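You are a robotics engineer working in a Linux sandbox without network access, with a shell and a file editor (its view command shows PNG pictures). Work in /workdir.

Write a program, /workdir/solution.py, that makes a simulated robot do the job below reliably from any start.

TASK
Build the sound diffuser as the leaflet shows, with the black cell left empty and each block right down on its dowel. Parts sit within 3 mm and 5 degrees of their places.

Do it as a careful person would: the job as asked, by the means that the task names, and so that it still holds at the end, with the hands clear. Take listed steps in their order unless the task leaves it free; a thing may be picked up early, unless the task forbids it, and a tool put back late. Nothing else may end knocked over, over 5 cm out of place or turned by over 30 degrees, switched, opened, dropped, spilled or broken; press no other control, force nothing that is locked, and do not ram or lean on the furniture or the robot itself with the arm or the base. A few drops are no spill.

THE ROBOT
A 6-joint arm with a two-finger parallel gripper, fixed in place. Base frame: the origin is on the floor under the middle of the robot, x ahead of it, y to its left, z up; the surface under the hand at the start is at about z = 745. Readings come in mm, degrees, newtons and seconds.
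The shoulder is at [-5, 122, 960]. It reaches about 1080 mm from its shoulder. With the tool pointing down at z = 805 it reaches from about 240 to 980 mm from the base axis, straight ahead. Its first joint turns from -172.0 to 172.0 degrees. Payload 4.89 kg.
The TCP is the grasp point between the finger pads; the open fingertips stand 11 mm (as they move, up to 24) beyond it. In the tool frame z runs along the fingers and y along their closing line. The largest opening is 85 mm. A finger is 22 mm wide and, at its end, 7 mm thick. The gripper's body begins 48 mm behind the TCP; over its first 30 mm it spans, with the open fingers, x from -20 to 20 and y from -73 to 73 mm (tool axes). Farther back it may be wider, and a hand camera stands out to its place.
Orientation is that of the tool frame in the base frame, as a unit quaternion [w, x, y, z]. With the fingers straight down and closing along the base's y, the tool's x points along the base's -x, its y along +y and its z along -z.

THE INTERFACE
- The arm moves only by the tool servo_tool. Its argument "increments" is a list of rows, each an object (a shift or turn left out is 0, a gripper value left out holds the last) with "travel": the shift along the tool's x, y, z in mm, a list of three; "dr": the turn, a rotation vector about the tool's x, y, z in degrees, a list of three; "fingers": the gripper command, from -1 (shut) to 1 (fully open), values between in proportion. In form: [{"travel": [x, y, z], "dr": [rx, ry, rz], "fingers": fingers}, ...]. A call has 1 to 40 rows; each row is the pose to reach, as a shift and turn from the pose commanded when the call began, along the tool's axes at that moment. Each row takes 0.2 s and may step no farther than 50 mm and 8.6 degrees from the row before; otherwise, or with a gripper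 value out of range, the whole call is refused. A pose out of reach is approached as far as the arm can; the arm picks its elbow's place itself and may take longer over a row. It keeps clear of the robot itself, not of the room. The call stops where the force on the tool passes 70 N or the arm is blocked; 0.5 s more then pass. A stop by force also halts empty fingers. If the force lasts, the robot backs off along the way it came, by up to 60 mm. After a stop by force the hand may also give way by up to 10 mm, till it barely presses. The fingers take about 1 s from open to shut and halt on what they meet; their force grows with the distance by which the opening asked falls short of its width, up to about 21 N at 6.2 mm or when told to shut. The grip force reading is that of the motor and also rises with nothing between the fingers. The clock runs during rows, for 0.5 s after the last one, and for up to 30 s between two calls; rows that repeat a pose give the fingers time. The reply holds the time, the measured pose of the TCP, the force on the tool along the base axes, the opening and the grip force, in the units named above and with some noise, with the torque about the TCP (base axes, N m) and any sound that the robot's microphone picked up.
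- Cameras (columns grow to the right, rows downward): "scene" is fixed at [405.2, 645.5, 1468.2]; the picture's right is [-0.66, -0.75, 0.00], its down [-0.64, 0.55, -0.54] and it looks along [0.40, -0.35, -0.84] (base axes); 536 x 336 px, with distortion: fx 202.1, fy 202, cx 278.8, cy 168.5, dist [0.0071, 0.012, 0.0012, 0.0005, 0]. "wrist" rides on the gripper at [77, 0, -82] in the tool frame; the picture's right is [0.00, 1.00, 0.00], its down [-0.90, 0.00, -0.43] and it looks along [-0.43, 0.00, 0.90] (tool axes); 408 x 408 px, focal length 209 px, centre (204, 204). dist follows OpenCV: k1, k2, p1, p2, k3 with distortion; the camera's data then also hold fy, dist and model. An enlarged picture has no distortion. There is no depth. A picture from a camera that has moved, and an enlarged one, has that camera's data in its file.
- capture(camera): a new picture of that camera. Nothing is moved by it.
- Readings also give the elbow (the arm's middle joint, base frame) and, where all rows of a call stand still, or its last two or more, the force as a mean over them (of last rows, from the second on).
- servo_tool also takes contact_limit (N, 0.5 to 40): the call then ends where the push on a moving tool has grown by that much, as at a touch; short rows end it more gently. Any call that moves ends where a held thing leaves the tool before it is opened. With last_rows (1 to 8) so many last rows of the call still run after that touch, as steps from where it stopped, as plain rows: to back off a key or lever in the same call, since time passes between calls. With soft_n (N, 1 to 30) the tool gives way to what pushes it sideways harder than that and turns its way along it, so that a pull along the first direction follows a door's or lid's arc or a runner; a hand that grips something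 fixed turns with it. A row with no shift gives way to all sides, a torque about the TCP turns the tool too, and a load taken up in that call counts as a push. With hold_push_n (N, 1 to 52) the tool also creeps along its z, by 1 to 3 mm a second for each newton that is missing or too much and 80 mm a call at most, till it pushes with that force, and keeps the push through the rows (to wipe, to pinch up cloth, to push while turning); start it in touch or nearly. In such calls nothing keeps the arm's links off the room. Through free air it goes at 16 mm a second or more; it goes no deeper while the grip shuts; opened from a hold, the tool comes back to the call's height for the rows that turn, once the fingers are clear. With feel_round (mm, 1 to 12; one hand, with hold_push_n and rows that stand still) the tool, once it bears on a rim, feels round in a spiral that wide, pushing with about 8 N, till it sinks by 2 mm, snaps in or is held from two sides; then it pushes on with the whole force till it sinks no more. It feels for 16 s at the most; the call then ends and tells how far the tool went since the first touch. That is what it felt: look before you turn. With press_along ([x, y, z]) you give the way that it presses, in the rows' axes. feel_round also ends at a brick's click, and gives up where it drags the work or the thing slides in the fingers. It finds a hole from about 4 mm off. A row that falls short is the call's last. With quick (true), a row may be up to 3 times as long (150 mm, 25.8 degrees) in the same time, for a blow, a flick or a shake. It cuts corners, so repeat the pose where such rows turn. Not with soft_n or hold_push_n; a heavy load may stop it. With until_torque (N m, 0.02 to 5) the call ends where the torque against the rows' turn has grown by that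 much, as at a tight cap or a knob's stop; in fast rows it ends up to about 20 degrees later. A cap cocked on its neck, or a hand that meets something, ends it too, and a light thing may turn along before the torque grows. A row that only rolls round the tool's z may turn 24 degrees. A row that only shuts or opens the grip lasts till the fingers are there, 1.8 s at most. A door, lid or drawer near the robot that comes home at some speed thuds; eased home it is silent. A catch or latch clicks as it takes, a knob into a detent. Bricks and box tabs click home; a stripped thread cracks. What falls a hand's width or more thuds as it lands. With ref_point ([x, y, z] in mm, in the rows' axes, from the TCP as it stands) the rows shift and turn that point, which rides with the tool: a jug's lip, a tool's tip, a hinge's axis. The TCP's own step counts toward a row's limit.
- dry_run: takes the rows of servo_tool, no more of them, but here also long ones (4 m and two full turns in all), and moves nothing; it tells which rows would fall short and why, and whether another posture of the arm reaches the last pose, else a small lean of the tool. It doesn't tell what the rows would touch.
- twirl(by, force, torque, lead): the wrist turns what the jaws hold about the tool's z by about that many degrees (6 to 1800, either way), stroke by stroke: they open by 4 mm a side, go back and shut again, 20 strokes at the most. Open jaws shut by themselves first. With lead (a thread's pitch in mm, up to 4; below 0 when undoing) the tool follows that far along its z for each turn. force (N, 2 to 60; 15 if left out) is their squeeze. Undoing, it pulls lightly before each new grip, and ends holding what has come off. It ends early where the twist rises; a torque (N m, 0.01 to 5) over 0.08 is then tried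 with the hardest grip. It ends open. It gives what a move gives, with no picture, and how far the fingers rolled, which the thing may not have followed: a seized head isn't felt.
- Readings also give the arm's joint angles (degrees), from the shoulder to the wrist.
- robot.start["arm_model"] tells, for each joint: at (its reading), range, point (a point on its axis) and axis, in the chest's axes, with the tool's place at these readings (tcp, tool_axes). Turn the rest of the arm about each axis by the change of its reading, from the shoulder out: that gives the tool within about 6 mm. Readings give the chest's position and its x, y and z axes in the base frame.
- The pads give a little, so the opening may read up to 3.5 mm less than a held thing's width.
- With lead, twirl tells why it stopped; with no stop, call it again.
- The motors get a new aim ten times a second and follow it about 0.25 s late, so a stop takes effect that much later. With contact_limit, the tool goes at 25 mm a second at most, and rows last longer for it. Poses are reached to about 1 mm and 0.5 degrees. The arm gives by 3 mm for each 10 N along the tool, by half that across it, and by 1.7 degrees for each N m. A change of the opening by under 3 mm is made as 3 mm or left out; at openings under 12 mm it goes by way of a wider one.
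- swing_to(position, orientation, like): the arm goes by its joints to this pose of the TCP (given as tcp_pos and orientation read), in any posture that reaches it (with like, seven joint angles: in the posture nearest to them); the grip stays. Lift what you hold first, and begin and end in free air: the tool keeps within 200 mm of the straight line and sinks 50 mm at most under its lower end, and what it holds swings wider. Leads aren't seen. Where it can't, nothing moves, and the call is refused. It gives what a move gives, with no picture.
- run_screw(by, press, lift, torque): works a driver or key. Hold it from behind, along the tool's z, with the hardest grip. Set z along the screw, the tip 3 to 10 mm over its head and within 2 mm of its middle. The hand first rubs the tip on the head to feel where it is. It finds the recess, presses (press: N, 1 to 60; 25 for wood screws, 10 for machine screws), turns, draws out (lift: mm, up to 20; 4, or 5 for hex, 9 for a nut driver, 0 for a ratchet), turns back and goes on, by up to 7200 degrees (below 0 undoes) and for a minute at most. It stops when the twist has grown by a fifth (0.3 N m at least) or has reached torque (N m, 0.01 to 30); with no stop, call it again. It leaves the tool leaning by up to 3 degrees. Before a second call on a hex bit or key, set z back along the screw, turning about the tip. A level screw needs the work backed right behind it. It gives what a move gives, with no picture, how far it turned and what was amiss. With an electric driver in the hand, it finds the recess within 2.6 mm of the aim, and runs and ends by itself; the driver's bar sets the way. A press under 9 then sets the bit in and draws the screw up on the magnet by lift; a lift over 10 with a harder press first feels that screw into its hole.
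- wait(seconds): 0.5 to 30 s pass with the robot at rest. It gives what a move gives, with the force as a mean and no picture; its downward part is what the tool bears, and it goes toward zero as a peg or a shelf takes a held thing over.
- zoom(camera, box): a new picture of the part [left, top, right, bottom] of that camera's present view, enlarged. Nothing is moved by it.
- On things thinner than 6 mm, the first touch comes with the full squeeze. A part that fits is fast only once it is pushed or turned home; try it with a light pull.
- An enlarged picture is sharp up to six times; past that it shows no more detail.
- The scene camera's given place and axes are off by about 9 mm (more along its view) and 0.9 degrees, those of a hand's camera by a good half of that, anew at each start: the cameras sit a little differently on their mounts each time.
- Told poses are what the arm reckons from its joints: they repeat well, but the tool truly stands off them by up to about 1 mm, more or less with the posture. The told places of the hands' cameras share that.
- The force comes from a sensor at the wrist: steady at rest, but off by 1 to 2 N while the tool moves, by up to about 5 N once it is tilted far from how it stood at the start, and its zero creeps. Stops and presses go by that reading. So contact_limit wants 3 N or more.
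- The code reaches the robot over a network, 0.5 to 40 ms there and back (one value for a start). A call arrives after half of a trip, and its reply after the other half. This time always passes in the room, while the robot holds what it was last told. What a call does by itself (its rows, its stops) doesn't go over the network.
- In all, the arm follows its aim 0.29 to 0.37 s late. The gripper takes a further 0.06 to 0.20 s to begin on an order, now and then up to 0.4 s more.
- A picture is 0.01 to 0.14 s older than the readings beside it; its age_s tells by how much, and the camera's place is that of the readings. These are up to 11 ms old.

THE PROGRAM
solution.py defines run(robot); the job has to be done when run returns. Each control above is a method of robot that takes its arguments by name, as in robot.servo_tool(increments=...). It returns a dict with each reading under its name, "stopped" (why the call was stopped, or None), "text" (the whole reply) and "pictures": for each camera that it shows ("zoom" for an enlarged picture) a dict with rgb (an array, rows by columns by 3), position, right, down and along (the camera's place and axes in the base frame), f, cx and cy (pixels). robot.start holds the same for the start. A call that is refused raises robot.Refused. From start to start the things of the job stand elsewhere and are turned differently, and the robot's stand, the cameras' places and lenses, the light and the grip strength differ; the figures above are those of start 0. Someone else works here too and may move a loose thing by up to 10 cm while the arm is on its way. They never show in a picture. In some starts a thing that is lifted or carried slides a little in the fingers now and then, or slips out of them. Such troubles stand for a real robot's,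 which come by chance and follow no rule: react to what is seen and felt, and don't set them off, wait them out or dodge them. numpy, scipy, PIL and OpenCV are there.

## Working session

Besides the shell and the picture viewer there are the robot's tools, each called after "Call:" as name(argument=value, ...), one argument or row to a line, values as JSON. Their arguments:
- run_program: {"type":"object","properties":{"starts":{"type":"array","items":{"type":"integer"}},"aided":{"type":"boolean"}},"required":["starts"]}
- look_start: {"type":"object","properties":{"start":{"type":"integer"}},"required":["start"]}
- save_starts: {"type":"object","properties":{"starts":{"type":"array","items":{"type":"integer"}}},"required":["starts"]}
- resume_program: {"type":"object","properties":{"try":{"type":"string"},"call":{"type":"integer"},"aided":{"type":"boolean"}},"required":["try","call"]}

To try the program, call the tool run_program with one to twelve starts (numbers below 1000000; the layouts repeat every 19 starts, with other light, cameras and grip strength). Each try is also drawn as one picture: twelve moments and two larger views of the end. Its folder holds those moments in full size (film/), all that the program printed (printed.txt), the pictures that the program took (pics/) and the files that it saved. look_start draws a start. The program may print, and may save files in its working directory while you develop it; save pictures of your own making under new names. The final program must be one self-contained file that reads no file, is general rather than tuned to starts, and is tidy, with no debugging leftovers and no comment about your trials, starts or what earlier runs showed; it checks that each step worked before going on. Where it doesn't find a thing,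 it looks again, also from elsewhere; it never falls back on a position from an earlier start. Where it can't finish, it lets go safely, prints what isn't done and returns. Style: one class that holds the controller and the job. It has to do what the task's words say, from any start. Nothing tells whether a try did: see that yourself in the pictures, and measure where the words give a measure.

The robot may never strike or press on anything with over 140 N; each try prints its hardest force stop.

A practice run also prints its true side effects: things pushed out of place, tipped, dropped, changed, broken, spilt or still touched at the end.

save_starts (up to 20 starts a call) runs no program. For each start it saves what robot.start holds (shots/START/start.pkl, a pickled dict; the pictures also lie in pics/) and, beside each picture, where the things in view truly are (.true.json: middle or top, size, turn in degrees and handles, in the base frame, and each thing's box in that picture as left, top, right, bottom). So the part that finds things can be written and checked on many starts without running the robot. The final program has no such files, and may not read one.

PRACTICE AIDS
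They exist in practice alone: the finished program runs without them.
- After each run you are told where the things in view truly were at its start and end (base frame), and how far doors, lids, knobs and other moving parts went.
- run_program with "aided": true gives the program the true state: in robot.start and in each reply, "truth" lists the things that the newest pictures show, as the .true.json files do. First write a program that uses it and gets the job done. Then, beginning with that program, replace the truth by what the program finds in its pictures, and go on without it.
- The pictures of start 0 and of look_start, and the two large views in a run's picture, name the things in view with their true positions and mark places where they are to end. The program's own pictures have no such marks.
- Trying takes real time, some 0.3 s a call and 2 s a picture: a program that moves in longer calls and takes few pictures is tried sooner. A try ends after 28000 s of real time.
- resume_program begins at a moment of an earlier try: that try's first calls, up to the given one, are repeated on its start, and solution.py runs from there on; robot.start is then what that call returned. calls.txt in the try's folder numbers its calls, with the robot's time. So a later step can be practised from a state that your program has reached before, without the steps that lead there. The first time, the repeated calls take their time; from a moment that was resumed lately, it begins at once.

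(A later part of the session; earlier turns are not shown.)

View /workdir/runs/038_start111/film.png

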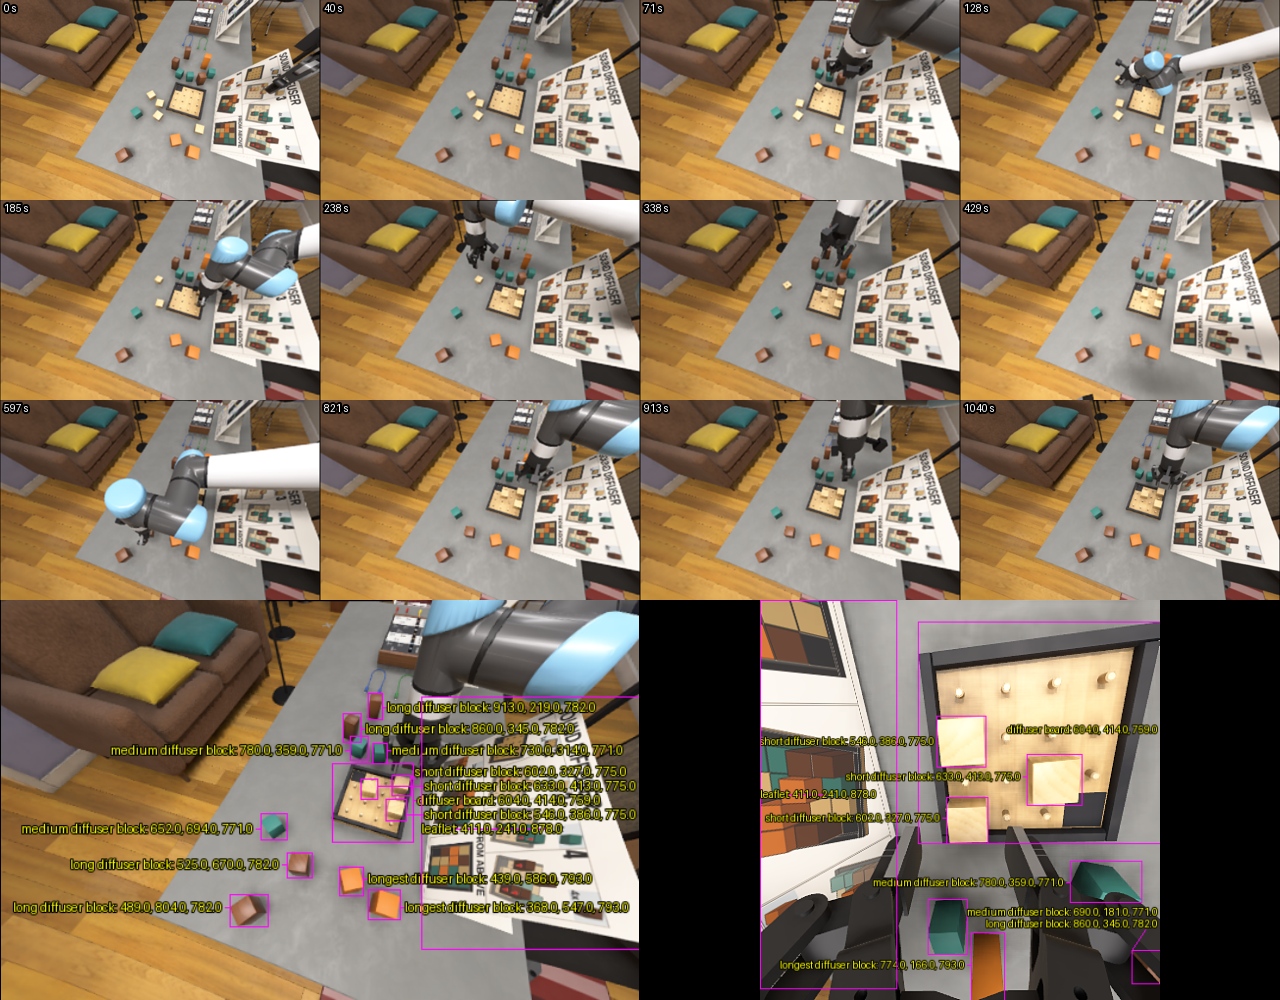

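```bash
cd /workdir && wc -l main.py && sed -n 1,420p main.py
```

```text
1908 main.py
"""Builds the sound diffuser: reads the leaflet's map and sets each block on its dowel.

Lengths are in mm and angles in degrees. A pose is a 4 x 4 matrix in the base frame. A set of
boxes is a pair: their poses, and their half sizes followed by a rounding radius.
"""
import functools
import itertools
from collections import Counter
from types import SimpleNamespace

import cv2
import numpy as np
from scipy.spatial.transform import Rotation

# The blocks, in the order of the leaflet's steps: cream, teal, brown and orange.
NAMES = ('short', 'medium', 'long', 'longest')
LENGTHS = (30.0, 52.0, 74.0, 96.0)
WIDTH = 40.0
BLACK = -1

# The board; heights count from the table.
TABLE = 745.0
PITCH = 41.0
RIM_INNER, RIM_OUTER = 82.5, 94.5
PLATE_TOP, RIM_TOP, DOWEL_TOP = 15.0, 25.0, 29.0
CELLS = list(itertools.product(range(4), repeat=2))

# The leaflet: its frame is on the table, under the map's middle in the plane of the leaning card.
CARD_RIGHT, CARD_LEFT, CARD_HEIGHT, CARD_LEAN = 85.0, -365.0, 310.0, 30.0
MAP_HEIGHT, MAP_SIZE = 70.5, 103.3

# The fingers' openings: the most, to go round a block, and by how much they open to let go of one.
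OPEN, WIDE, RELEASE = 85.0, 60.0, 9.0

# How far to either side of the board the table is surveyed, and how tall an unseen thing may be.
SURVEYED, TALLEST = 620.0, 330.0

CEILING = max(LENGTHS) + 20  # the height that clears every block
HOVER = 22.0  # how far over its way in a block is looked at
MOST_TILT = 63.0  # of the hand
BERTH = 290.0  # how far off a block may be and still be in the way of a leaning hand
MOST_BLUR = 4.5  # the most that a pixel may span on a block that is measured
ASIDES = ((0, 0), (1, 0), (-1, 0), (0, 1), (0, -1), (1, 1), (-1, -1), (1, -1), (-1, 1))
STAND, LIE, DRAG = 'stand', 'lie', 'drag'
UP = np.array([0.0, 0.0, 1.0])

# Points on the three faces and nine edges that a cube shows to an eye beyond its corner (1, 1, 1).
FACE_PROBES = np.array([np.roll((1, a, b), axis) for axis in range(3)
                        for a in (-0.65, 0, 0.65) for b in (-0.65, 0, 0.65)])
EDGE_PROBES = np.array([[np.roll((along, a, b), axis) for along in (-0.72, -0.24, 0.24, 0.72)]
                        for axis in range(3) for a, b in ((1, 1), (1, -1), (-1, 1))])


def poses(positions, turns):
    result = np.tile(np.eye(4), (len(positions), 1, 1))
    result[:, :3, :3] = Rotation.from_rotvec(turns, degrees=True).as_matrix()
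    result[:, :3, 3] = positions
    return result


def pose(position=(0, 0, 0), turn=(0, 0, 0)):
    result = np.eye(4)
    result[:3, :3] = cv2.Rodrigues(np.radians(np.array(turn, float)))[0]
    result[:3, 3] = position
    return result


YAWS = poses(np.zeros((9, 3)), np.arange(0, 90, 10)[:, None] * UP)
QUARTERS = poses(np.zeros((4, 3)), np.arange(0, 360, 90)[:, None] * UP)

# How a held block may shift between the pads, in the tool's axes: straight out, or swinging as well.
SLIDES = np.array([pose((x, 0, z)) for x in np.arange(-2, 2.1, 0.5) for z in np.arange(-1, 23, 0.5)])
SWINGS = np.array([pose((x, 0, z), (0, turn, 0)) for x in range(-8, 9) for z in range(-1, 23)
                   for turn in np.arange(-12, 13, 1.5)])


def tool_pose(position, heading, lean=0.0):
    """The tool pointing down, its camera facing the heading, its tip leaning that way."""
    return pose(position, (0, 0, heading)) @ pose(turn=(0, 180 - lean, 0))


def shifted(frame, by):
    return pose(by) @ frame


def nudged(frame, by):
    """The frame shifted by by[:3] and turned about its own origin by by[3:], in base axes."""
    result = pose(turn=by[3:]) @ frame
    result[:3, 3] = frame[:3, 3] + by[:3]
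    return result


def difference(goal, frame):
    """The nudge that takes the frame to the goal."""
    turn = Rotation.from_matrix(goal[:3, :3] @ frame[:3, :3].T).as_rotvec(degrees=True)
    return np.r_[goal[:3, 3] - frame[:3, 3], turn]


def is_at(frame, seat):
    """Whether a block's pose is that of the seat, but for quarter turns."""
    error = min((difference(frame, turned) for turned in seat @ QUARTERS), key=np.linalg.norm)
    return np.linalg.norm(error[:3]) < 2.8 and np.linalg.norm(error[3:]) < 4


def transform(frame, points):
    return np.asarray(points, float) @ frame[:3, :3].T + frame[:3, 3]


def bearing(vector):
    return float(np.degrees(np.arctan2(vector[1], vector[0])))


def unit(vectors):
    return vectors / (np.linalg.norm(vectors, axis=-1, keepdims=True) + 1e-9)


def first_of(results):
    return next((result for result in results if result is not None), None)


def ramp(values, zero, one):
    return np.clip((values - zero) / (one - zero), 0, 1)


def boxes(frame, *spans):
    """Boxes that lie along the frame's axes, each as (x from, x to, y from, y to, z from, z to)."""
    spans = np.array(spans, float).reshape(-1, 3, 2)
    frames = np.tile(frame, (len(spans), 1, 1))
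    frames[:, :3, 3] = transform(frame, spans.mean(2))
    return frames, np.c_[abs(spans[..., 1] - spans[..., 0]) / 2, np.zeros(len(spans))]


def rod(start, end, radius):
    along = unit(end - start)
    side = unit(np.cross(along, np.eye(3)[abs(along).argmin()]))
    frame = np.eye(4)
    frame[:3] = np.c_[along, side, np.cross(along, side), (start + end) / 2]
    return frame[None], np.array([[np.linalg.norm(end - start) / 2, 0, 0, radius]])


def joined(sets):
    sets = [(np.zeros((0, 4, 4)), np.zeros((0, 4)))] + list(sets)
    return np.concatenate([s[0] for s in sets]), np.concatenate([s[1] for s in sets])


def lowest(solid):
    frames, sizes = solid
    return float((frames[:, 2, 3] - (abs(frames[:, 2, :3]) * sizes[:, :3]).sum(1) - sizes[:, 3]).min())


def gap(first, second, enough=25.0):
    """The least distance between two sets of boxes, by separating axes; below 0 they overlap."""
    (frames_a, sizes_a), (frames_b, sizes_b) = first, second
    apart = frames_b[None, :, :3, 3] - frames_a[:, None, :3, 3]
    bound_a = np.linalg.norm(sizes_a[:, :3], axis=1) + sizes_a[:, 3]
    bound_b = np.linalg.norm(sizes_b[:, :3], axis=1) + sizes_b[:, 3]
    i, j = np.nonzero(np.linalg.norm(apart, axis=2) - bound_a[:, None] - bound_b < enough)
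    if not len(i):
        return enough
    a, b = frames_a[i, :3, :3], frames_b[j, :3, :3]
    rows_a, rows_b = a.transpose(0, 2, 1), b.transpose(0, 2, 1)
    crossed = np.cross(rows_a[:, :, None], rows_b[:, None]).reshape(-1, 9, 3)
    crossed = np.where(np.linalg.norm(crossed, axis=2, keepdims=True) > 1e-3, unit(crossed),
                       rows_a[:, :1])
    axes = np.concatenate([rows_a, rows_b, crossed], axis=1)
    spaces = (abs(axes @ apart[i, j, :, None]) - abs(axes @ a) @ sizes_a[i, :3, None]
              - abs(axes @ b) @ sizes_b[j, :3, None])
    return float(min(enough, (spaces.max((1, 2)) - sizes_a[i, 3] - sizes_b[j, 3]).min()))


def hits(eye, ways, solid, margin=1.0):
    """How far along each way from the eye the first of the boxes lies, in lengths of that way."""
    frames, sizes = solid
    start = (eye - frames[:, :3, 3])[:, None] @ frames[:, :3, :3]
    ways = ways @ frames[:, :3, :3] + 1e-9
    half = sizes[:, None, :3] + margin
    low, high = (-half - start) / ways, (half - start) / ways
    enter, leave = np.minimum(low, high).max(2), np.maximum(low, high).min(2)
    return np.where((enter < leave) & (enter > 0), enter, np.inf).min(0, initial=np.inf)


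def sample(image, pixels):
    grid = np.asarray(pixels, np.float32).reshape(-1, pixels.shape[-2], 2)
    values = cv2.remap(image, grid, None, cv2.INTER_LINEAR, borderMode=cv2.BORDER_REPLICATE)
    return values.reshape(pixels.shape[:-1] + image.shape[2:])


def half_size(kind):
    return np.array([WIDTH, WIDTH, LENGTHS[kind]]) / 2


def block_box(kind, frame):
    return frame[None], np.r_[half_size(kind), 0][None]


def loose_block(kind, frame, doubt=np.inf, seen_from=None):
    """A block that isn't set: its pose, how unsure that is, from where it was measured, and the room it needs."""
    return SimpleNamespace(kind=kind, pose=frame, doubt=doubt, seen_from=seen_from, berth=0.0)


def fingertip(opening):
    """How far the fingertips stand beyond the TCP; they swing on links as they shut."""
    return float(np.sqrt(57.5 ** 2 - (opening / 2 - 5.7) ** 2)) - 33.2


def finger_boxes(tool, opening):
    inner, tip = opening / 2, fingertip(opening)
    spans = [(-20, 20, -73, 73, -103, -48)]
    for side in (-1, 1):
        for wide, near, far, top, bottom in ((11.5, 0, 7.5, 39, 0), (8, 0, 15, 42, 6.5),
                                             (14, -2, 21, 48, 38), (16, -8, 36, 65, 44)):
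            spans.append((-wide, wide, side * (inner + near), side * (inner + far),
                          tip - top, tip - bottom))
    return boxes(tool, *spans)


def hand_boxes(tool, opening):
    """The fingers, the gripper's neck, the housing on its back, the camera and its bracket."""
    return joined([finger_boxes(tool, opening),
                   boxes(tool, (-39, 39, -39, 39, -170, -103), (-57, -32, -19, 19, -131, -86),
                         (64, 107, -20, 20, -124, -76), (38, 70, -10, 10, -135, -108))])


PAD = np.array([(x, 0, -z) for x in np.arange(-10.5, 11) for z in np.arange(0.5, 34)])


def hold_on(kind, tool, width=WIDTH):
    """How deep the pads lie on a block on average, for a tool pose in the block's frame."""
    return (abs(transform(tool, PAD + UP * fingertip(width))) < half_size(kind)).all(1).sum() / 22


def loads_of(kind, ways, least_hold):
    """Those ways to hold a block, each a tool pose, a lean and a width, in which just the pads touch it."""
    block = block_box(kind, np.eye(4))
    loads = [SimpleNamespace(kind=kind, tool=tool, grip=np.linalg.inv(tool), lean=lean, width=width,
                             hold=hold_on(kind, tool, width)) for tool, lean, width in ways]
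    return [load for load in loads
            if load.hold >= least_hold and gap(finger_boxes(load.tool, load.width + 1), block) > 0]


@functools.lru_cache(None)
def grips(kind):
    """The firm holds on a block, across its width. With no lean the fingers point at its hole's end."""
    half, ways = half_size(kind), []
    for lean in range(-170, 181, 10):
        sin, cos = np.sin(np.radians(lean)), np.cos(np.radians(lean))
        pinches = [(0, 0, np.sign(cos) * (half[2] - depth + 10 * abs(cos) + 11.5 * abs(sin)))
                   for depth in ((32, 26, 19.5, 16) if kind else (22, 17.5, 14))]
        if abs(sin) > 0.6:
            pinches += [(np.sign(sin) * (depth - half[0] - 10 * abs(sin) - 11.5 * abs(cos)), 0, along)
                        for depth in (28, 20, 14) for along in (0, 12 - half[2], half[2] - 12)]
        ways += [(tool_pose(pinch, 0, lean) @ pose((0, 0, 10 - fingertip(WIDTH))), lean, WIDTH) for pinch in pinches]
    return loads_of(kind, ways, 13.5)


@functools.lru_cache(None)
def nips(kind):
    """Holds for a block that is wedged in: on an edge or a corner, or across its length."""
    sides = [(0, lean, lean, WIDTH) for lean in range(-170, 181, 10)]
    if LENGTHS[kind] < OPEN - 8:
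        sides += [(roll, lean, 90 + lean, LENGTHS[kind]) for roll in (-90, 90) for lean in range(-40, 41, 10)]
    ways = []
    for roll, turn, lean, width in sides:
        frame = pose(turn=(roll, 0, 0)) @ tool_pose((0, 0, 0), 0, turn)
        across, _, along = half_size(kind) @ abs(frame[:3, :3])
        for aside, depth in itertools.product(np.linspace(8 - across, across - 8, 5), (8, 11, 15, 20, 27)):
            ways.append((frame @ pose((aside, 0, depth - along - fingertip(width))), lean, width))
    return loads_of(kind, ways, 5.0)


class DiffuserBuilder:
    """The controller and the job."""

    def __init__(self, robot):
        self.robot = robot
        self.note(robot.start)
        self.aim = self.tool.copy()
        self.measure_arm(robot.start)
        self.mount_error = np.eye(4)
        self.tint = None
        self.table = TABLE
        self.board = None
        self.black_cell = None
        self.leaflet = None
        self.card_left = CARD_LEFT
        self.pattern = None
        self.loose = []
        self.placed = {}
        self.held = None
        self.spots = []
        self.failures = []
        self.amiss = None
        self.dice = np.random.default_rng(0)

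    # ---------------------------------------------------------------- the arm

    def note(self, reply):
        w, x, y, z = reply['orientation']
        self.tool = pose(reply['tcp_pos'], Rotation.from_quat([x, y, z, w]).as_rotvec(degrees=True))
        self.opening = float(reply['finger_gap'])

    def measure_arm(self, start):
        """Takes the links' lengths and the camera's mount from the start's readings."""
        model = start['arm_model']
        chest = np.array(start['chest position'])
        base, shoulder, _, elbow, first, second, third = np.array(model['point']) + chest
        across = np.array(model['axis'][1])
        tool = pose(np.array(model['tcp']) + chest,
                    Rotation.from_matrix(np.array(model['tool_axes']).T).as_rotvec(degrees=True))
        self.arm = SimpleNamespace(
            base=base, aside=(shoulder - base) @ across, offset=(second - base) @ across,
            upper=np.linalg.norm(np.cross(elbow - shoulder, across)),
            fore=np.linalg.norm(np.cross(first - elbow, across)),
            wrist=(third - second) @ unit(np.cross(tool[:3, 2], across)),
            hand=(tool[:3, 3] - second) @ tool[:3, 2])
        self.mount = np.linalg.inv(self.tool) @ self.told_pose(start['pictures']['wrist'])

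    def posture(self, tool, least_bend=18.0):
        """The arm's joints for a tool pose, or None where that is out of easy reach."""
        arm = self.arm
        centre = tool[:3, 3] - arm.hand * tool[:3, 2]
        out = centre - arm.base
        radius = np.hypot(out[0], out[1])
        if radius < 2 * abs(arm.offset) or -tool[2, 2] < np.cos(np.radians(MOST_TILT + 18 - least_bend)):
            return None
        swing = np.arctan2(out[1], out[0]) - np.arcsin(arm.offset / radius)
        ahead = np.array([np.cos(swing), np.sin(swing), 0])
        across = np.array([-ahead[1], ahead[0], 0])
        link = unit(np.cross(tool[:3, 2], across))
        wrist = centre - arm.wrist * link - arm.offset * across
        far, high = (wrist - arm.base) @ ahead, wrist[2] - arm.base[2]
        cosine = (far ** 2 + high ** 2 - arm.upper ** 2 - arm.fore ** 2) / (2 * arm.upper * arm.fore)
        roll = bearing([-link @ tool[:3, 0], link @ tool[:3, 1]])
        if not -0.85 < cosine < np.cos(np.radians(least_bend)) or abs(roll) > 190 - least_bend:
            return None
        bend = np.arccos(cosine)
        lean = np.arctan2(far, high) - np.arctan2(arm.fore * np.sin(bend), arm.upper + arm.fore * cosine)
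        elbow = arm.base + arm.upper * (np.sin(lean) * ahead + np.cos(lean) * UP)
        return SimpleNamespace(heading=np.degrees(swing) - roll, roll=roll, elbow=elbow, wrist=wrist,
                               centre=centre, link=link, across=across)

    def arm_boxes(self, tool, joints):
        knuckle = joints.wrist + self.arm.offset * joints.across
        aside = self.arm.aside * joints.across
        return joined([rod(self.arm.base + aside, joints.elbow + aside, 56),
                       rod(joints.elbow, joints.elbow + aside, 60), rod(joints.elbow, joints.wrist, 48),
                       rod(joints.wrist - 42 * joints.across, knuckle, 44),
                       rod(knuckle - 42 * joints.link, joints.centre, 44),
                       rod(joints.centre - 35 * tool[:3, 2], tool[:3, 3] - 150 * tool[:3, 2], 42)])

    def within_reach(self, tool):
        """The pose, shifted toward the robot or away from it as far as is needed to reach it."""
        inward = unit((self.arm.base - tool[:3, 3]) * (1, 1, 0))
        for by in sorted(range(-150, 400, 10), key=abs):
            if self.posture(shifted(tool, inward * by)):
                return shifted(tool, inward * by)
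        return None

    def servo(self, path, opening=None, touch=None):
        """Runs through the poses, a row each. Tells whether nothing stopped the arm."""
        path = list(path)
        while path:
            rows = []
            for frame in path[:40]:
                step = difference(np.linalg.inv(self.aim) @ frame, np.eye(4))
                if np.linalg.norm(step[3:]) > 160:
                    break
                rows.append({'travel': step[:3].tolist(), 'dr': step[3:].tolist()})
                if opening is not None:
                    rows[-1]['fingers'] = float(np.clip(2 * opening / OPEN - 1, -1, 1))
            options = {} if touch is None else {'contact_limit': touch}
            reply = self.robot.servo_tool(increments=rows, **options)
            self.note(reply)
            self.track_aim([self.aim] + path[:len(rows)], bool(reply['stopped']))
            if reply['stopped']:
                return False
            path = path[len(rows):]
        return True

    def track_aim(self, path, stopped):
        """Keeps the pose that is commanded, from which the next call's rows count."""
        aim = path[-1]
        if stopped:
            between = [nudged(a, difference(b, a) * share) for a, b in zip(path, path[1:])
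                       for share in np.linspace(0, 1, 9)]
            aim = min(between, key=lambda frame: np.linalg.norm(difference(self.tool, frame)))
        error = difference(self.tool, aim)
        near = np.linalg.norm(error[:3]) < 2.0 and np.linalg.norm(error[3:]) < 1.0
        self.aim = nudged(aim, error * (0.25 if near else 1.0))

    def leg(self, start, goal, step=32.0, gentle=True):
        """Poses along a straight line, turning the way that the wrist's range allows."""
        first, last = self.posture(start, 0), self.posture(goal, 0)
        spin = last.heading - first.heading if first and last else 0.0
        rest = difference(nudged(goal, np.r_[0, 0, 0, 0, 0, -spin]), start)
        turn = np.hypot(abs(spin) + abs(rest[5]), np.linalg.norm(rest[3:5]))
        count = max(np.linalg.norm(rest[:3]) / step, turn / 7.5, 1e-3)
        if gentle:
            rows = np.arange(int(np.ceil(count + 1.2)))
            weights = np.minimum(1, 0.35 * (1 + np.minimum(rows, rows[::-1])))
            weights = np.r_[weights, [0.35] * int(np.ceil(max(0, count - weights.sum()) / 0.35))]
        else:
            weights = np.ones(int(np.ceil(count)))
        return [nudged(nudged(start, rest * share), np.r_[0, 0, 0, 0, 0, spin * share])
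                for share in np.cumsum(weights) / weights.sum()]

    def line(self, goal, step=32.0, opening=None, touch=None):
        return self.servo(self.leg(self.aim, goal, step, touch is None), opening, touch)

    def rise_by(self, rise):
        goal = shifted(self.aim, UP * rise)
        nearer = self.within_reach(goal)
        self.line(goal if nearer is None else nearer)

    def set_fingers(self, opening):
        for _ in range(3):
            self.servo([self.aim], opening)
            if opening == 0 or abs(self.opening - opening) < 3.5:
                break
```

```bash
cd /workdir && sed -n 420,900p main.py
```

```text
    # ---------------------------------------------------------------- keeping clear

    def rim_boxes(self):
        return joined(boxes(side, (RIM_INNER, RIM_OUTER, -RIM_OUTER, RIM_OUTER, 0, RIM_TOP))
                      for side in self.board @ QUARTERS)

    def plate_box(self):
        return boxes(self.board, (-RIM_OUTER, RIM_OUTER, -RIM_OUTER, RIM_OUTER, 0, PLATE_TOP))

    def board_boxes(self):
        free = [cell for cell in CELLS if cell != self.black_cell and cell not in self.placed]
        dowels = [(x - 4, x + 4, y - 4, y + 4, PLATE_TOP, DOWEL_TOP)
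                  for x, y in (np.reshape(free, (-1, 2)) - 1.5) * PITCH]
        return joined([self.plate_box(), self.rim_boxes(), boxes(self.board, *dowels)])

    def solid_boxes(self, but_cell=None):
        """The things that stay put, less the dowels, which a block may have inside it."""
        return joined([self.plate_box(), self.rim_boxes(), self.placed_boxes(but_cell), self.leaflet_boxes()])

    def placed_boxes(self, but=None):
        return joined(block_box(kind, self.seat(cell, kind))
                      for cell, kind in self.placed.items() if cell != but)

    def loose_boxes(self, but=()):
        return joined(block_box(block.kind, block.pose) for block in self.loose
                      if not any(block is other for other in but))

    def card(self):
        return self.leaflet @ pose(turn=(90 - CARD_LEAN, 0, 0))

    def leaflet_boxes(self, margin=0.0):
        if self.leaflet is None:
            return joined([])
        sides = (self.card_left - margin, CARD_RIGHT + margin)
        return joined([boxes(self.leaflet, (*sides, 0, 170, 0, 8)),
                       boxes(self.card(), (*sides, 0, CARD_HEIGHT + 2 * margin, -12, margin)),
                       boxes(self.leaflet, (sides[0] + 100, sides[1] - 100, 120, 170, 0, 200))])

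    def unseen_boxes(self):
        """The space beyond the surveyed table to either side, unless the robot stands there."""
        if self.leaflet is None:
            return joined([])
        frame = shifted(self.leaflet, (self.board - self.leaflet)[:3, 3])
        robot = transform(np.linalg.inv(frame), self.arm.base)[0]
        return joined(boxes(frame, (side * SURVEYED, side * 2 * SURVEYED, -300, 400, 0, TALLEST))
                      for side in (-1, 1) if side * robot < SURVEYED - 200)

    def obstacles(self, but=()):
        if self.board is None:
            return joined([])
        return joined([self.board_boxes(), self.placed_boxes(), self.loose_boxes(but),
                       self.leaflet_boxes(3.0), self.unseen_boxes()])

    def seat(self, cell, kind):
        """The pose of a block that is right down in the cell."""
        x, y = (np.array(cell) - 1.5) * PITCH
        return self.board @ pose((x, y, PLATE_TOP + LENGTHS[kind] / 2))

    def moving_boxes(self, tool, opening, load):
        parts = [hand_boxes(tool, opening)]
        if load is not None:
            parts.append(block_box(load.kind, tool @ load.grip))
        return joined(parts)

    def clearance(self, path, opening, obstacles, load=None, least_bend=18.0):
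        """The room that the arm, the hand and its load have along the poses."""
        parts, room, last = [], np.inf, None
        for tool in path:
            joints = self.posture(tool, least_bend)
            if joints is None or (last and abs(joints.roll - last.roll) > 90):
                return -np.inf
            last, arm = joints, self.arm_boxes(tool, joints)
            parts += [arm, self.moving_boxes(tool, opening, load)]
            room = min(room, lowest(hand_boxes(tool, opening)) - self.table, lowest(arm) - self.table - 12)
        return min(room, gap(joined(parts), obstacles))

    def route(self, goal, opening):
        """A way to the goal: up, across above everything that is loose, and down."""
        obstacles = self.obstacles()
        ends = (self.aim, goal)
        rooms = [self.clearance([end], opening, obstacles, self.held, 5.0) for end in ends]
        if rooms[1] < 0.5:
            return None
        step = 32.0 if self.held is None else 26.0
        if np.linalg.norm(difference(goal, self.aim) * (1, 1, 0, 1, 1, 1)) < 25:
            direct = self.leg(self.aim, goal, step)
            if self.clearance(direct, opening, obstacles, self.held, 10.0) >= min(*rooms, 4) - 0.5:
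                return direct
        ceiling = self.table + (CEILING if self.leaflet is not None else TALLEST)
        floors = [end[2, 3] + max(0, ceiling - lowest(self.moving_boxes(end, opening, self.held)))
                  for end in ends]
        for wanted in (20.0, 6.0):
            for extra in (0, 20, 50, 100, 160, 230, 300):
                tops = [self.within_reach(shifted(end, UP * (max(floor, min(floors) + extra) - end[2, 3])))
                        for end, floor in zip(ends, floors)]
                if tops[0] is None or tops[1] is None:
                    continue
                for detour in self.detours(*tops):
                    corners = [self.aim, tops[0], *detour, tops[1], goal]
                    legs = [self.leg(a, b, step) if np.linalg.norm(difference(b, a)) > 0.5 else []
                            for a, b in zip(corners, corners[1:])]
                    needs = ([min(rooms[0], 4) - 0.5] + [min(wanted, *rooms) - 0.5] * (len(legs) - 2)
                             + [min(rooms[1], 4) - 0.5])
                    if all(not leg or self.clearance(leg, opening, obstacles, self.held, 10.0) >= need
                           for leg, need in zip(legs, needs)):
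                        return sum(legs, []) or [goal]
        return None

    def detours(self, start, goal):
        """Ways across: straight, with the hand upright, round the robot, or bowed out from the leaflet."""
        yield []
        corners = [self.within_reach(tool_pose(end[:3, 3], self.posture(end).heading)) for end in (start, goal)]
        if corners[0] is not None and corners[1] is not None:
            yield corners
        middle = self.leg(start, goal, 10.0, False)
        middle = middle[len(middle) // 2]
        outward = (middle[:3, 3] - self.arm.base) * (1, 1, 0)
        ways = [unit(outward)] if np.linalg.norm(outward) < 600 else []
        if self.leaflet is not None:
            ways.append(-self.leaflet[:3, 1])
        for way in ways:
            corner = self.within_reach(shifted(middle, 110 * way))
            if corner is not None:
                yield [corner]

    def travel(self, goal, opening=None):
        """Goes to the goal, changing to the opening on the way. Tells whether it got there."""
        path = self.route(goal, max(opening or 0, self.opening))
        if path is None or not self.servo(path + [goal] * 2, opening):
            return False
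        return np.linalg.norm(difference(goal, self.tool)) < 4

    # ---------------------------------------------------------------- pictures

    @staticmethod
    def told_pose(picture):
        axes = np.array([picture['right'], picture['down'], picture['along']]).T
        return pose(picture['position'], Rotation.from_matrix(axes).as_rotvec(degrees=True))

    def develop(self, picture, on_hand=True):
        """A view: the picture with its camera, and how much each pixel is of each block's colour."""
        rgb = np.asarray(picture['rgb'], np.float32)
        lens = np.array([[picture['f'], 0, picture['cx'] - 0.5],
                         [0, picture.get('fy', picture['f']), picture['cy'] - 0.5], [0, 0, 1]])
        if picture.get('dist') is not None:
            rgb = cv2.undistort(rgb, lens, np.array(picture['dist'], float))
        smooth = cv2.GaussianBlur(rgb, (0, 0), 0.9)
        logs = np.log(smooth + 4)
        tint = self.tint if on_hand and self.tint is not None else self.grey_of(smooth[::3, ::3])
        logs = logs - tint.astype(np.float32)
        red, yellow, light = logs[..., 0] - logs[..., 1], logs[..., 1] - logs[..., 2], logs.mean(2)
        chroma = np.hypot(red, yellow)
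        neutral = ramp(chroma, 0.13, 0.07)
        bright = light[(neutral > 0.5) & (light > np.log(70))]
        level = float(np.median(bright) if len(bright) > 500 else np.log(130))
        tinted = (1 - neutral) * ramp(smooth.max(2), 14, 24)
        teal = tinted * ramp(-red, 0.12, 0.22) * ramp(abs(yellow - 0.2), 0.45, 0.3)
        warm = tinted * ramp(red, -0.2, -0.1) * ramp(yellow, 0.0, 0.05)
        vivid = ramp(yellow + 0.6 * red + 0.35 * np.maximum(light - 4.4, 0), 0.77, 0.87)
        vivid = cv2.dilate(vivid * warm, np.ones((3, 3)))
        reddish = ramp(red - 0.67 * yellow, 0.01, 0.05)
        overexposed = ramp(smooth[..., 1] / max(210.0, float(np.percentile(smooth[..., 1], 99.8))), 0.93, 0.97)
        cream = np.maximum(warm * (1 - vivid) * (1 - reddish) * ramp(light, 3.2, 3.5), overexposed)
        brownish = np.maximum(warm, ramp(smooth.max(2), 30, 18))
        told, tool = self.told_pose(picture), self.tool
        return SimpleNamespace(
            told=told, on_hand=on_hand, lens=lens, tool=tool, rgb=cv2.GaussianBlur(rgb, (0, 0), 0.6),
            fingers=finger_boxes(tool, self.opening) if on_hand else joined([]),
            red=red, yellow=yellow, light=light, neutral=neutral, lines={},
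            dark=ramp(light - level, -0.35, -0.65) * ramp(chroma, 0.45, 0.3),
            colours=[cream, teal, warm * (1 - vivid) * reddish, warm * vivid], akin=[warm, teal, brownish, warm])

    @staticmethod
    def grey_of(pixels):
        """The colour cast, as the tint of the commonest near-grey among the pixels."""
        pixels = pixels.reshape(-1, 3)
        logs = np.log(pixels[(pixels.min(1) > 50) & (pixels.max(1) < 235)] + 4)
        tints = logs - logs.mean(1, keepdims=True)
        tint = np.zeros(3)
        for radius in (0.25, 0.15, 0.08, 0.05):
            near = tints[np.linalg.norm(tints - tint, axis=1) < radius]
            if len(near):
                tint = np.median(near, axis=0)
        return tint

    def look(self, at=None, radius=None):
        """A picture from the hand, enlarged round a point if one is given."""
        if at is None:
            return self.develop(self.robot.capture(camera='wrist')['pictures']['wrist'])
        plain = self.robot.start['pictures']['wrist']
        size = plain['rgb'].shape[0]
        x, y, depth = transform(np.linalg.inv(self.tool @ self.mount @ self.mount_error), at)
        half = float(np.clip(plain['f'] * radius / depth, size / 12, size / 2 - 1))
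        u, v = np.clip(np.array([x, y]) * plain['f'] / depth + size / 2, half, size - half).tolist()
        reply = self.robot.zoom(camera='wrist', box=[u - half, v - half, u + half, v + half])
        return self.develop(reply['pictures']['zoom'])

    def camera(self, view):
        return view.told @ self.mount_error if view.on_hand else view.told

    def project(self, view, points):
        """The points' pixels and depths."""
        camera = self.camera(view)
        seen = (points - camera[:3, 3]) @ camera[:3, :3] @ view.lens.T
        depth = np.maximum(seen[..., 2], 1.0)
        return seen[..., :2] / depth[..., None], depth

    def visible(self, view, points, screens):
        pixels, depth = self.project(view, points)
        inside = (depth > 20) & (pixels > 3).all(1) & (pixels < np.array(view.red.shape[::-1]) - 4).all(1)
        eye = self.camera(view)[:3, 3]
        return inside & (hits(eye, points - eye, joined([view.fingers, screens])) > 1)

    def flatten(self, view, image, height, corner, step, count):
        """The image as it falls on a level plane, on a square grid that begins at the corner."""
        camera = self.camera(view)
        plane = np.c_[(step, 0, 0), (0, step, 0), np.r_[corner, height] - camera[:3, 3]]
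        mapping = view.lens @ camera[:3, :3].T @ plane
        flat = cv2.warpPerspective(image, mapping, (count, count),
                                   flags=cv2.INTER_LINEAR | cv2.WARP_INVERSE_MAP)
        index = np.arange(count)
        return flat * (mapping[2, 0] * index + mapping[2, 1] * index[:, None] + mapping[2, 2] > 20)

    def trace(self, view, image, edges, reach):
        """Finds each edge point in the picture, across its edge and within reach of where it should be.

        A plain image has to fall off toward the edge's outside; in colour any step will do.
        """
        points, along, outward = edges
        pixels, depth = self.project(view, points)
        normals = unit(self.project(view, points + along)[0] - pixels)[:, ::-1] * (1, -1)
        normals *= np.sign(((self.project(view, points + outward)[0] - pixels) * normals).sum(1))[:, None]
        span = max(2.0, reach * view.lens[0, 0] / np.median(depth))
        offsets = np.arange(-np.ceil(2 * span) - 2, np.ceil(2 * span) + 3) / 2
        profile = sample(image, pixels[:, None] + normals[:, None] * offsets[:, None])
        slope = (profile[:, :-4] + profile[:, 1:-3] - profile[:, 3:-1] - profile[:, 4:]) / 3
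        offsets = offsets[2:-2]
        slope, least = (np.linalg.norm(slope, axis=2), 3.0) if image.ndim == 3 else (slope, 0.05)
        peaks = (slope[:, 1:-1] >= slope[:, :-2]) & (slope[:, 1:-1] > slope[:, 2:])
        best = (slope[:, 1:-1] * peaks * np.exp(-0.5 * (offsets[1:-1] / span) ** 2)).argmax(1)
        rows = np.arange(len(best))
        before, peak, after = (slope[rows, best + k] for k in range(3))
        found = peaks[rows, best] & (peak > least)
        offset = offsets[best + 1] + 0.25 * (after - before) / np.maximum(2 * peak - before - after, 1e-6)
        return np.where(found, offset, 0.0), normals, found

    def fit(self, views, frame, outline, spread, stages, calibrate=False):
        """Moves a thing's pose until its edges lie on those in the views.

        outline(view, frame) gives the edges in sight. spread is how far the pose may be off, along and
        about its own axes. A stage is a reach and the function that picks the view's image for it.
        Returns the pose and the share of the edge points that agree with it.
        """
        firm = 1 / np.r_[spread, (8, 8, 8, 1.5, 1.5, 1.5) if calibrate else [1e-6] * 6] ** 2
        total, share = np.zeros(12), 0.0
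        for reach, image_of in stages:
            rows, misses, count = [], [], 0
            for view in views:
                edges = outline(view, frame)
                if len(edges[0]) < 4:
                    continue
                offsets, normals, found = self.trace(view, image_of(view), edges, reach)
                camera, points = self.camera(view), edges[0]
                seen = (points - camera[:3, 3]) @ camera[:3, :3]
                pull = np.c_[normals, -(normals * seen[:, :2]).sum(1) / seen[:, 2]]
                pull *= view.lens[0, 0] / seen[:, 2:]
                own = pull @ camera[:3, :3].T @ frame[:3, :3]
                lever = (points - frame[:3, 3]) @ frame[:3, :3]
                rows.append(np.c_[own, np.radians(np.cross(lever, own)),
                                  -pull, -np.radians(np.cross(seen, pull))][found])
                misses.append(offsets[found])
                count += len(found)
            if not count:
                return frame, 0.0
            rows, misses = np.concatenate(rows), np.concatenate(misses)
            step, left = np.zeros(12), misses
            for _ in range(5):
                scale = max(0.5, 1.5 * np.median(abs(left))) if len(left) else 1.0
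                weights = 1 / (1 + (left / scale) ** 2)
                step = np.linalg.solve((rows.T * weights) @ rows + np.diag(firm),
                                       (rows.T * weights) @ misses - firm * total)
                left = misses - rows @ step
            total += step
            frame = frame @ pose(step[:3], step[3:6])
            if calibrate:
                self.mount_error = self.mount_error @ pose(step[6:9], step[9:])
            share = (abs(left) < 1.0).sum() / count
        return frame, share

    def in_sight(self, view, frame, edges, screens):
        """Those of a thing's edge points that the view shows, in the base frame."""
        points, along, outward = (np.concatenate(part) for part in zip(*edges))
        points = transform(frame, points)
        keep = self.visible(view, points, screens)
        return points[keep], along[keep] @ frame[:3, :3].T, outward[keep] @ frame[:3, :3].T

    @staticmethod
    def edge(middle, along, outward, length, count):
        points = middle + np.linspace(-length / 2, length / 2, count)[:, None] * along
        return points, np.tile(along, (count, 1)), np.tile(outward, (count, 1))

    def vantage(self, target, height, turn=0.0, lean=0.0):
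        """A tool pose, so high over the table, that has the target in the clear part of the picture."""
        tool = tool_pose((0, 0, self.table + height), bearing(target - self.arm.base) + turn, lean)
        camera = tool @ self.mount
        ray = camera[:3, :3] @ (0, -0.17, 1)
        hit = camera[:3, 3] + ray * (target[2] - camera[2, 3]) / ray[2]
        return self.within_reach(shifted(tool, target - hit))

    def visit(self, target, height, turn=0.0, lean=0.0):
        goal = self.vantage(target, height, turn, lean)
        return goal is not None and self.travel(goal, WIDE)

    def views_of(self, target, radius, rounds):
        """Enlarged views of the target from those of the turns, leans and heights that can be reached."""
        now = self.posture(self.aim, 0)
        return [self.look(target, radius) for turn, lean, height in rounds[::-1 if now and now.roll < 0 else 1]
                if any(self.visit(target, height, turn, lean * share) for share in (1, 0))]

    # ---------------------------------------------------------------- the board

    def spot_board(self, view, filling):
        """The likeliest pose of the board, a square of that filling in a dark rim, and how well it matches."""
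        step, corner, count = 5.0, np.array([-1250.0, -1250.0]), 500
        filled, dark = (self.flatten(view, image, self.table + 20, corner, step, count).astype(np.float32)
                        for image in (filling, view.dark))
        x, y = np.meshgrid(*[np.arange(-32, 33) * step] * 2)
        best = (0.0, None)
        for yaw in range(0, 90, 5):
            cos, sin = np.cos(np.radians(yaw)), np.sin(np.radians(yaw))
            ring = np.maximum(abs(x * cos + y * sin), abs(y * cos - x * sin))
            inner, rim, outer = (np.float32(mask / mask.sum()) for mask in (
                ring < RIM_INNER - 8, (ring > RIM_INNER) & (ring < RIM_OUTER),
                (ring > RIM_OUTER + 10) & (ring < RIM_OUTER + 25)))
            score = (np.maximum(cv2.filter2D(filled, -1, inner - outer), 0)
                     * np.maximum(cv2.filter2D(dark, -1, rim - outer), 0))
            row, column = np.unravel_index(score.argmax(), score.shape)
            if score[row, column] > best[0]:
                middle = np.r_[corner + step * np.array([column, row]), self.table]
                best = (float(score[row, column]), pose(middle, (0, 0, yaw)))
        return best

    def board_outline(self, view, frame):
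        """The edges between the board's black parts and what is lighter beside them."""
        eye = transform(np.linalg.inv(frame), self.camera(view)[:3, 3])
        edges = []
        for out in np.array([(1.0, 0, 0), (0, 1, 0), (-1, 0, 0), (0, -1, 0)]):
            along = np.cross(UP, out)
            inner = PLATE_TOP if eye @ out < RIM_INNER else RIM_TOP
            outer = RIM_TOP if eye @ out < RIM_OUTER else PLATE_TOP
            edges.append(self.edge(out * RIM_INNER + UP * inner, along, out, 150, 30))
            edges.append(self.edge(out * RIM_OUTER + UP * outer, along, -out, 175, 30))
        if self.black_cell is not None:
            middle = np.r_[(np.array(self.black_cell) - 1.5) * PITCH, PLATE_TOP]
            edges = [[part[abs(edge[0] - middle)[:, :2].max(1) > 24] for part in edge] for edge in edges]
            for out in np.array([(1.0, 0, 0), (0, 1, 0), (-1, 0, 0), (0, -1, 0)]):
                if middle @ out < PITCH:
                    edges.append(self.edge(middle + out * WIDTH / 2, np.cross(UP, out), -out, 30, 8))
        screens = [self.placed_boxes(), self.loose_boxes(), self.leaflet_boxes()]
        if self.held:
            screens.append(block_box(self.held.kind, view.tool @ self.held.grip))
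        return self.in_sight(view, frame, edges, joined(screens))

    def fit_board(self, views, frame, spread, reaches, calibrate=False):
        stages = [(reach, lambda view: view.rgb.mean(2) / 60) for reach in reaches]
        return self.fit(views, frame, self.board_outline, spread, stages, calibrate)

    def find_board(self):
        """Finds the board in the first pictures, or by looking round, and looks at it from above."""
        pictures = self.robot.start['pictures']
        views = [self.develop(pictures[name], name == 'wrist') for name in ('scene', 'wrist')]
        guesses = sorted((self.spot_board(view, view.colours[0]) for view in views), key=lambda guess: -guess[0])
        targets = [frame[:3, 3] for score, frame in guesses if score > 0.08]
        here = bearing(self.tool[:3, 3] - self.arm.base)
        for turn in sorted(range(-70, 90, 35), key=lambda turn: abs(turn - here)):
            targets.append(transform(pose(turn=(0, 0, turn)), (720, 0, self.table)))
        for target in targets:
            for _ in range(2):
                if not self.visit(target, 370):
                    break
                view = self.look()
                self.mount = np.linalg.inv(self.tool) @ view.told
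                score, frame = self.spot_board(view, view.colours[0])
                if score < 0.08:
                    break
                frame, share = self.fit_board([view], frame, (9, 9, 15, 1e-3, 1e-3, 5), (12, 8, 5, 3))
                target = frame[:3, 3]
                if score > 0.3 and share > 0.6 and self.find_black_cell(view, frame):
                    self.board = shifted(frame, UP * (self.table - frame[2, 3]))
                    around = np.array([(x, y, 0) for x in range(-200, 201, 8) for y in range(-200, 201, 8)])
                    around = transform(frame, around)
                    around = around[self.visible(view, around, self.board_boxes())]
                    self.tint = self.grey_of(sample(view.rgb, self.project(view, around)[0]))
                    return True
        return False

    def find_black_cell(self, view, frame):
        patch = np.array([(x, y, PLATE_TOP) for x in (-10, 10) for y in (-10, 10)])
        points = transform(frame, [patch + np.r_[(np.array(cell) - 1.5) * PITCH, 0] for cell in CELLS])
        if not self.visible(view, points.reshape(-1, 3), joined([])).all():
            return False
        light = sample(view.light, self.project(view, points)[0]).mean(1)
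        darkest, second = np.argsort(light)[:2]
        if light[second] - light[darkest] < 0.5:
            return False
        self.black_cell = CELLS[darkest]
        return True

    def calibrate(self):
        """Finds how the camera truly sits on the hand, and the board's place, from views all round."""
        middle = self.board[:3, 3] + UP * PLATE_TOP
        rounds = [(-135, 0, 215), (-90, -18, 240), (-45, 18, 200), (0, -22, 210), (0, 22, 180),
                  (45, 0, 300), (90, 15, 200), (135, -12, 215)]
        views = []
        for extra in (0, 70):
            views += self.views_of(middle, 150, [(turn, lean, height + extra) for turn, lean, height in rounds])
            if len(views) < 4:
                continue
            frame, share = self.fit_board(views, self.board, (15, 15, 15, 1e-3, 1e-3, 5),
                                          (14, 10, 7, 4, 2, 1.5, 1), calibrate=True)
            if share > 0.7:
                self.board, self.table = frame, frame[2, 3]
                return True
            self.mount_error = np.eye(4)
        return False

    def check_board(self, views, spread):
        """Measures the board anew, if it is about where it was. Tells whether it is."""
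        frame, share = self.fit_board(views, self.board, (spread, spread, 0.05, 1e-3, 1e-3, 0.6 * spread),
                                      (3 + 2 * spread, 2 + spread, 2, 1))
        if share > 0.5:
            self.board = frame
        return share > 0.5

    def regain_board(self):
        """Finds the board again after it has been pushed aside."""
        before = self.board
        for turn in (0, 90, -90):
            if not self.visit(before[:3, 3], 370, turn):
                continue
            view = self.look()
            score, frame = self.spot_board(view, 1 - view.neutral)
            if score > 0.03 and np.linalg.norm((frame - before)[:3, 3]) < 160:
                self.board = min(frame @ QUARTERS, key=lambda turned: np.linalg.norm(difference(turned, before)))
                if self.check_board([view], 6.0):
                    return True
                self.board = before
        return False

    # ---------------------------------------------------------------- the leaflet

    def spot_map(self, view):
        """Finds the leaflet's map, a dark-framed grid of colours. Returns its corners and its cells."""
        best = None
        blue = view.rgb[..., 2]
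        for level in (60, 80, 100, 125, 150, 180):
            for contour in cv2.findContours(np.uint8(blue < level), cv2.RETR_LIST, cv2.CHAIN_APPROX_NONE)[0]:
                area = cv2.contourArea(contour)
                if area < 300:
                    continue
                hull = cv2.convexHull(contour)
                corners = cv2.approxPolyDP(hull, 0.04 * cv2.arcLength(hull, True), True)
                if len(corners) != 4 or not 0.85 < area / cv2.contourArea(corners) < 1.25:
                    continue
                corners = self.sharpen(contour[:, 0].astype(np.float32), corners[:, 0].astype(float))
                reading = None if corners is None else self.read_map(view, corners)
                if reading and (best is None or reading.doubt < best.doubt):
                    best = reading
        return best

    @staticmethod
    def sharpen(contour, corners):
        """A contour's four corners, clockwise, as the crossings of its straight sides."""
        if cv2.contourArea(corners.astype(np.float32), oriented=True) < 0:
            corners = corners[::-1]
        lines = []
        for start, end in zip(corners, np.roll(corners, -1, 0)):
            length = np.linalg.norm(end - start)
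            along = unit(end - start)
            across = np.array([along[1], -along[0]])
```

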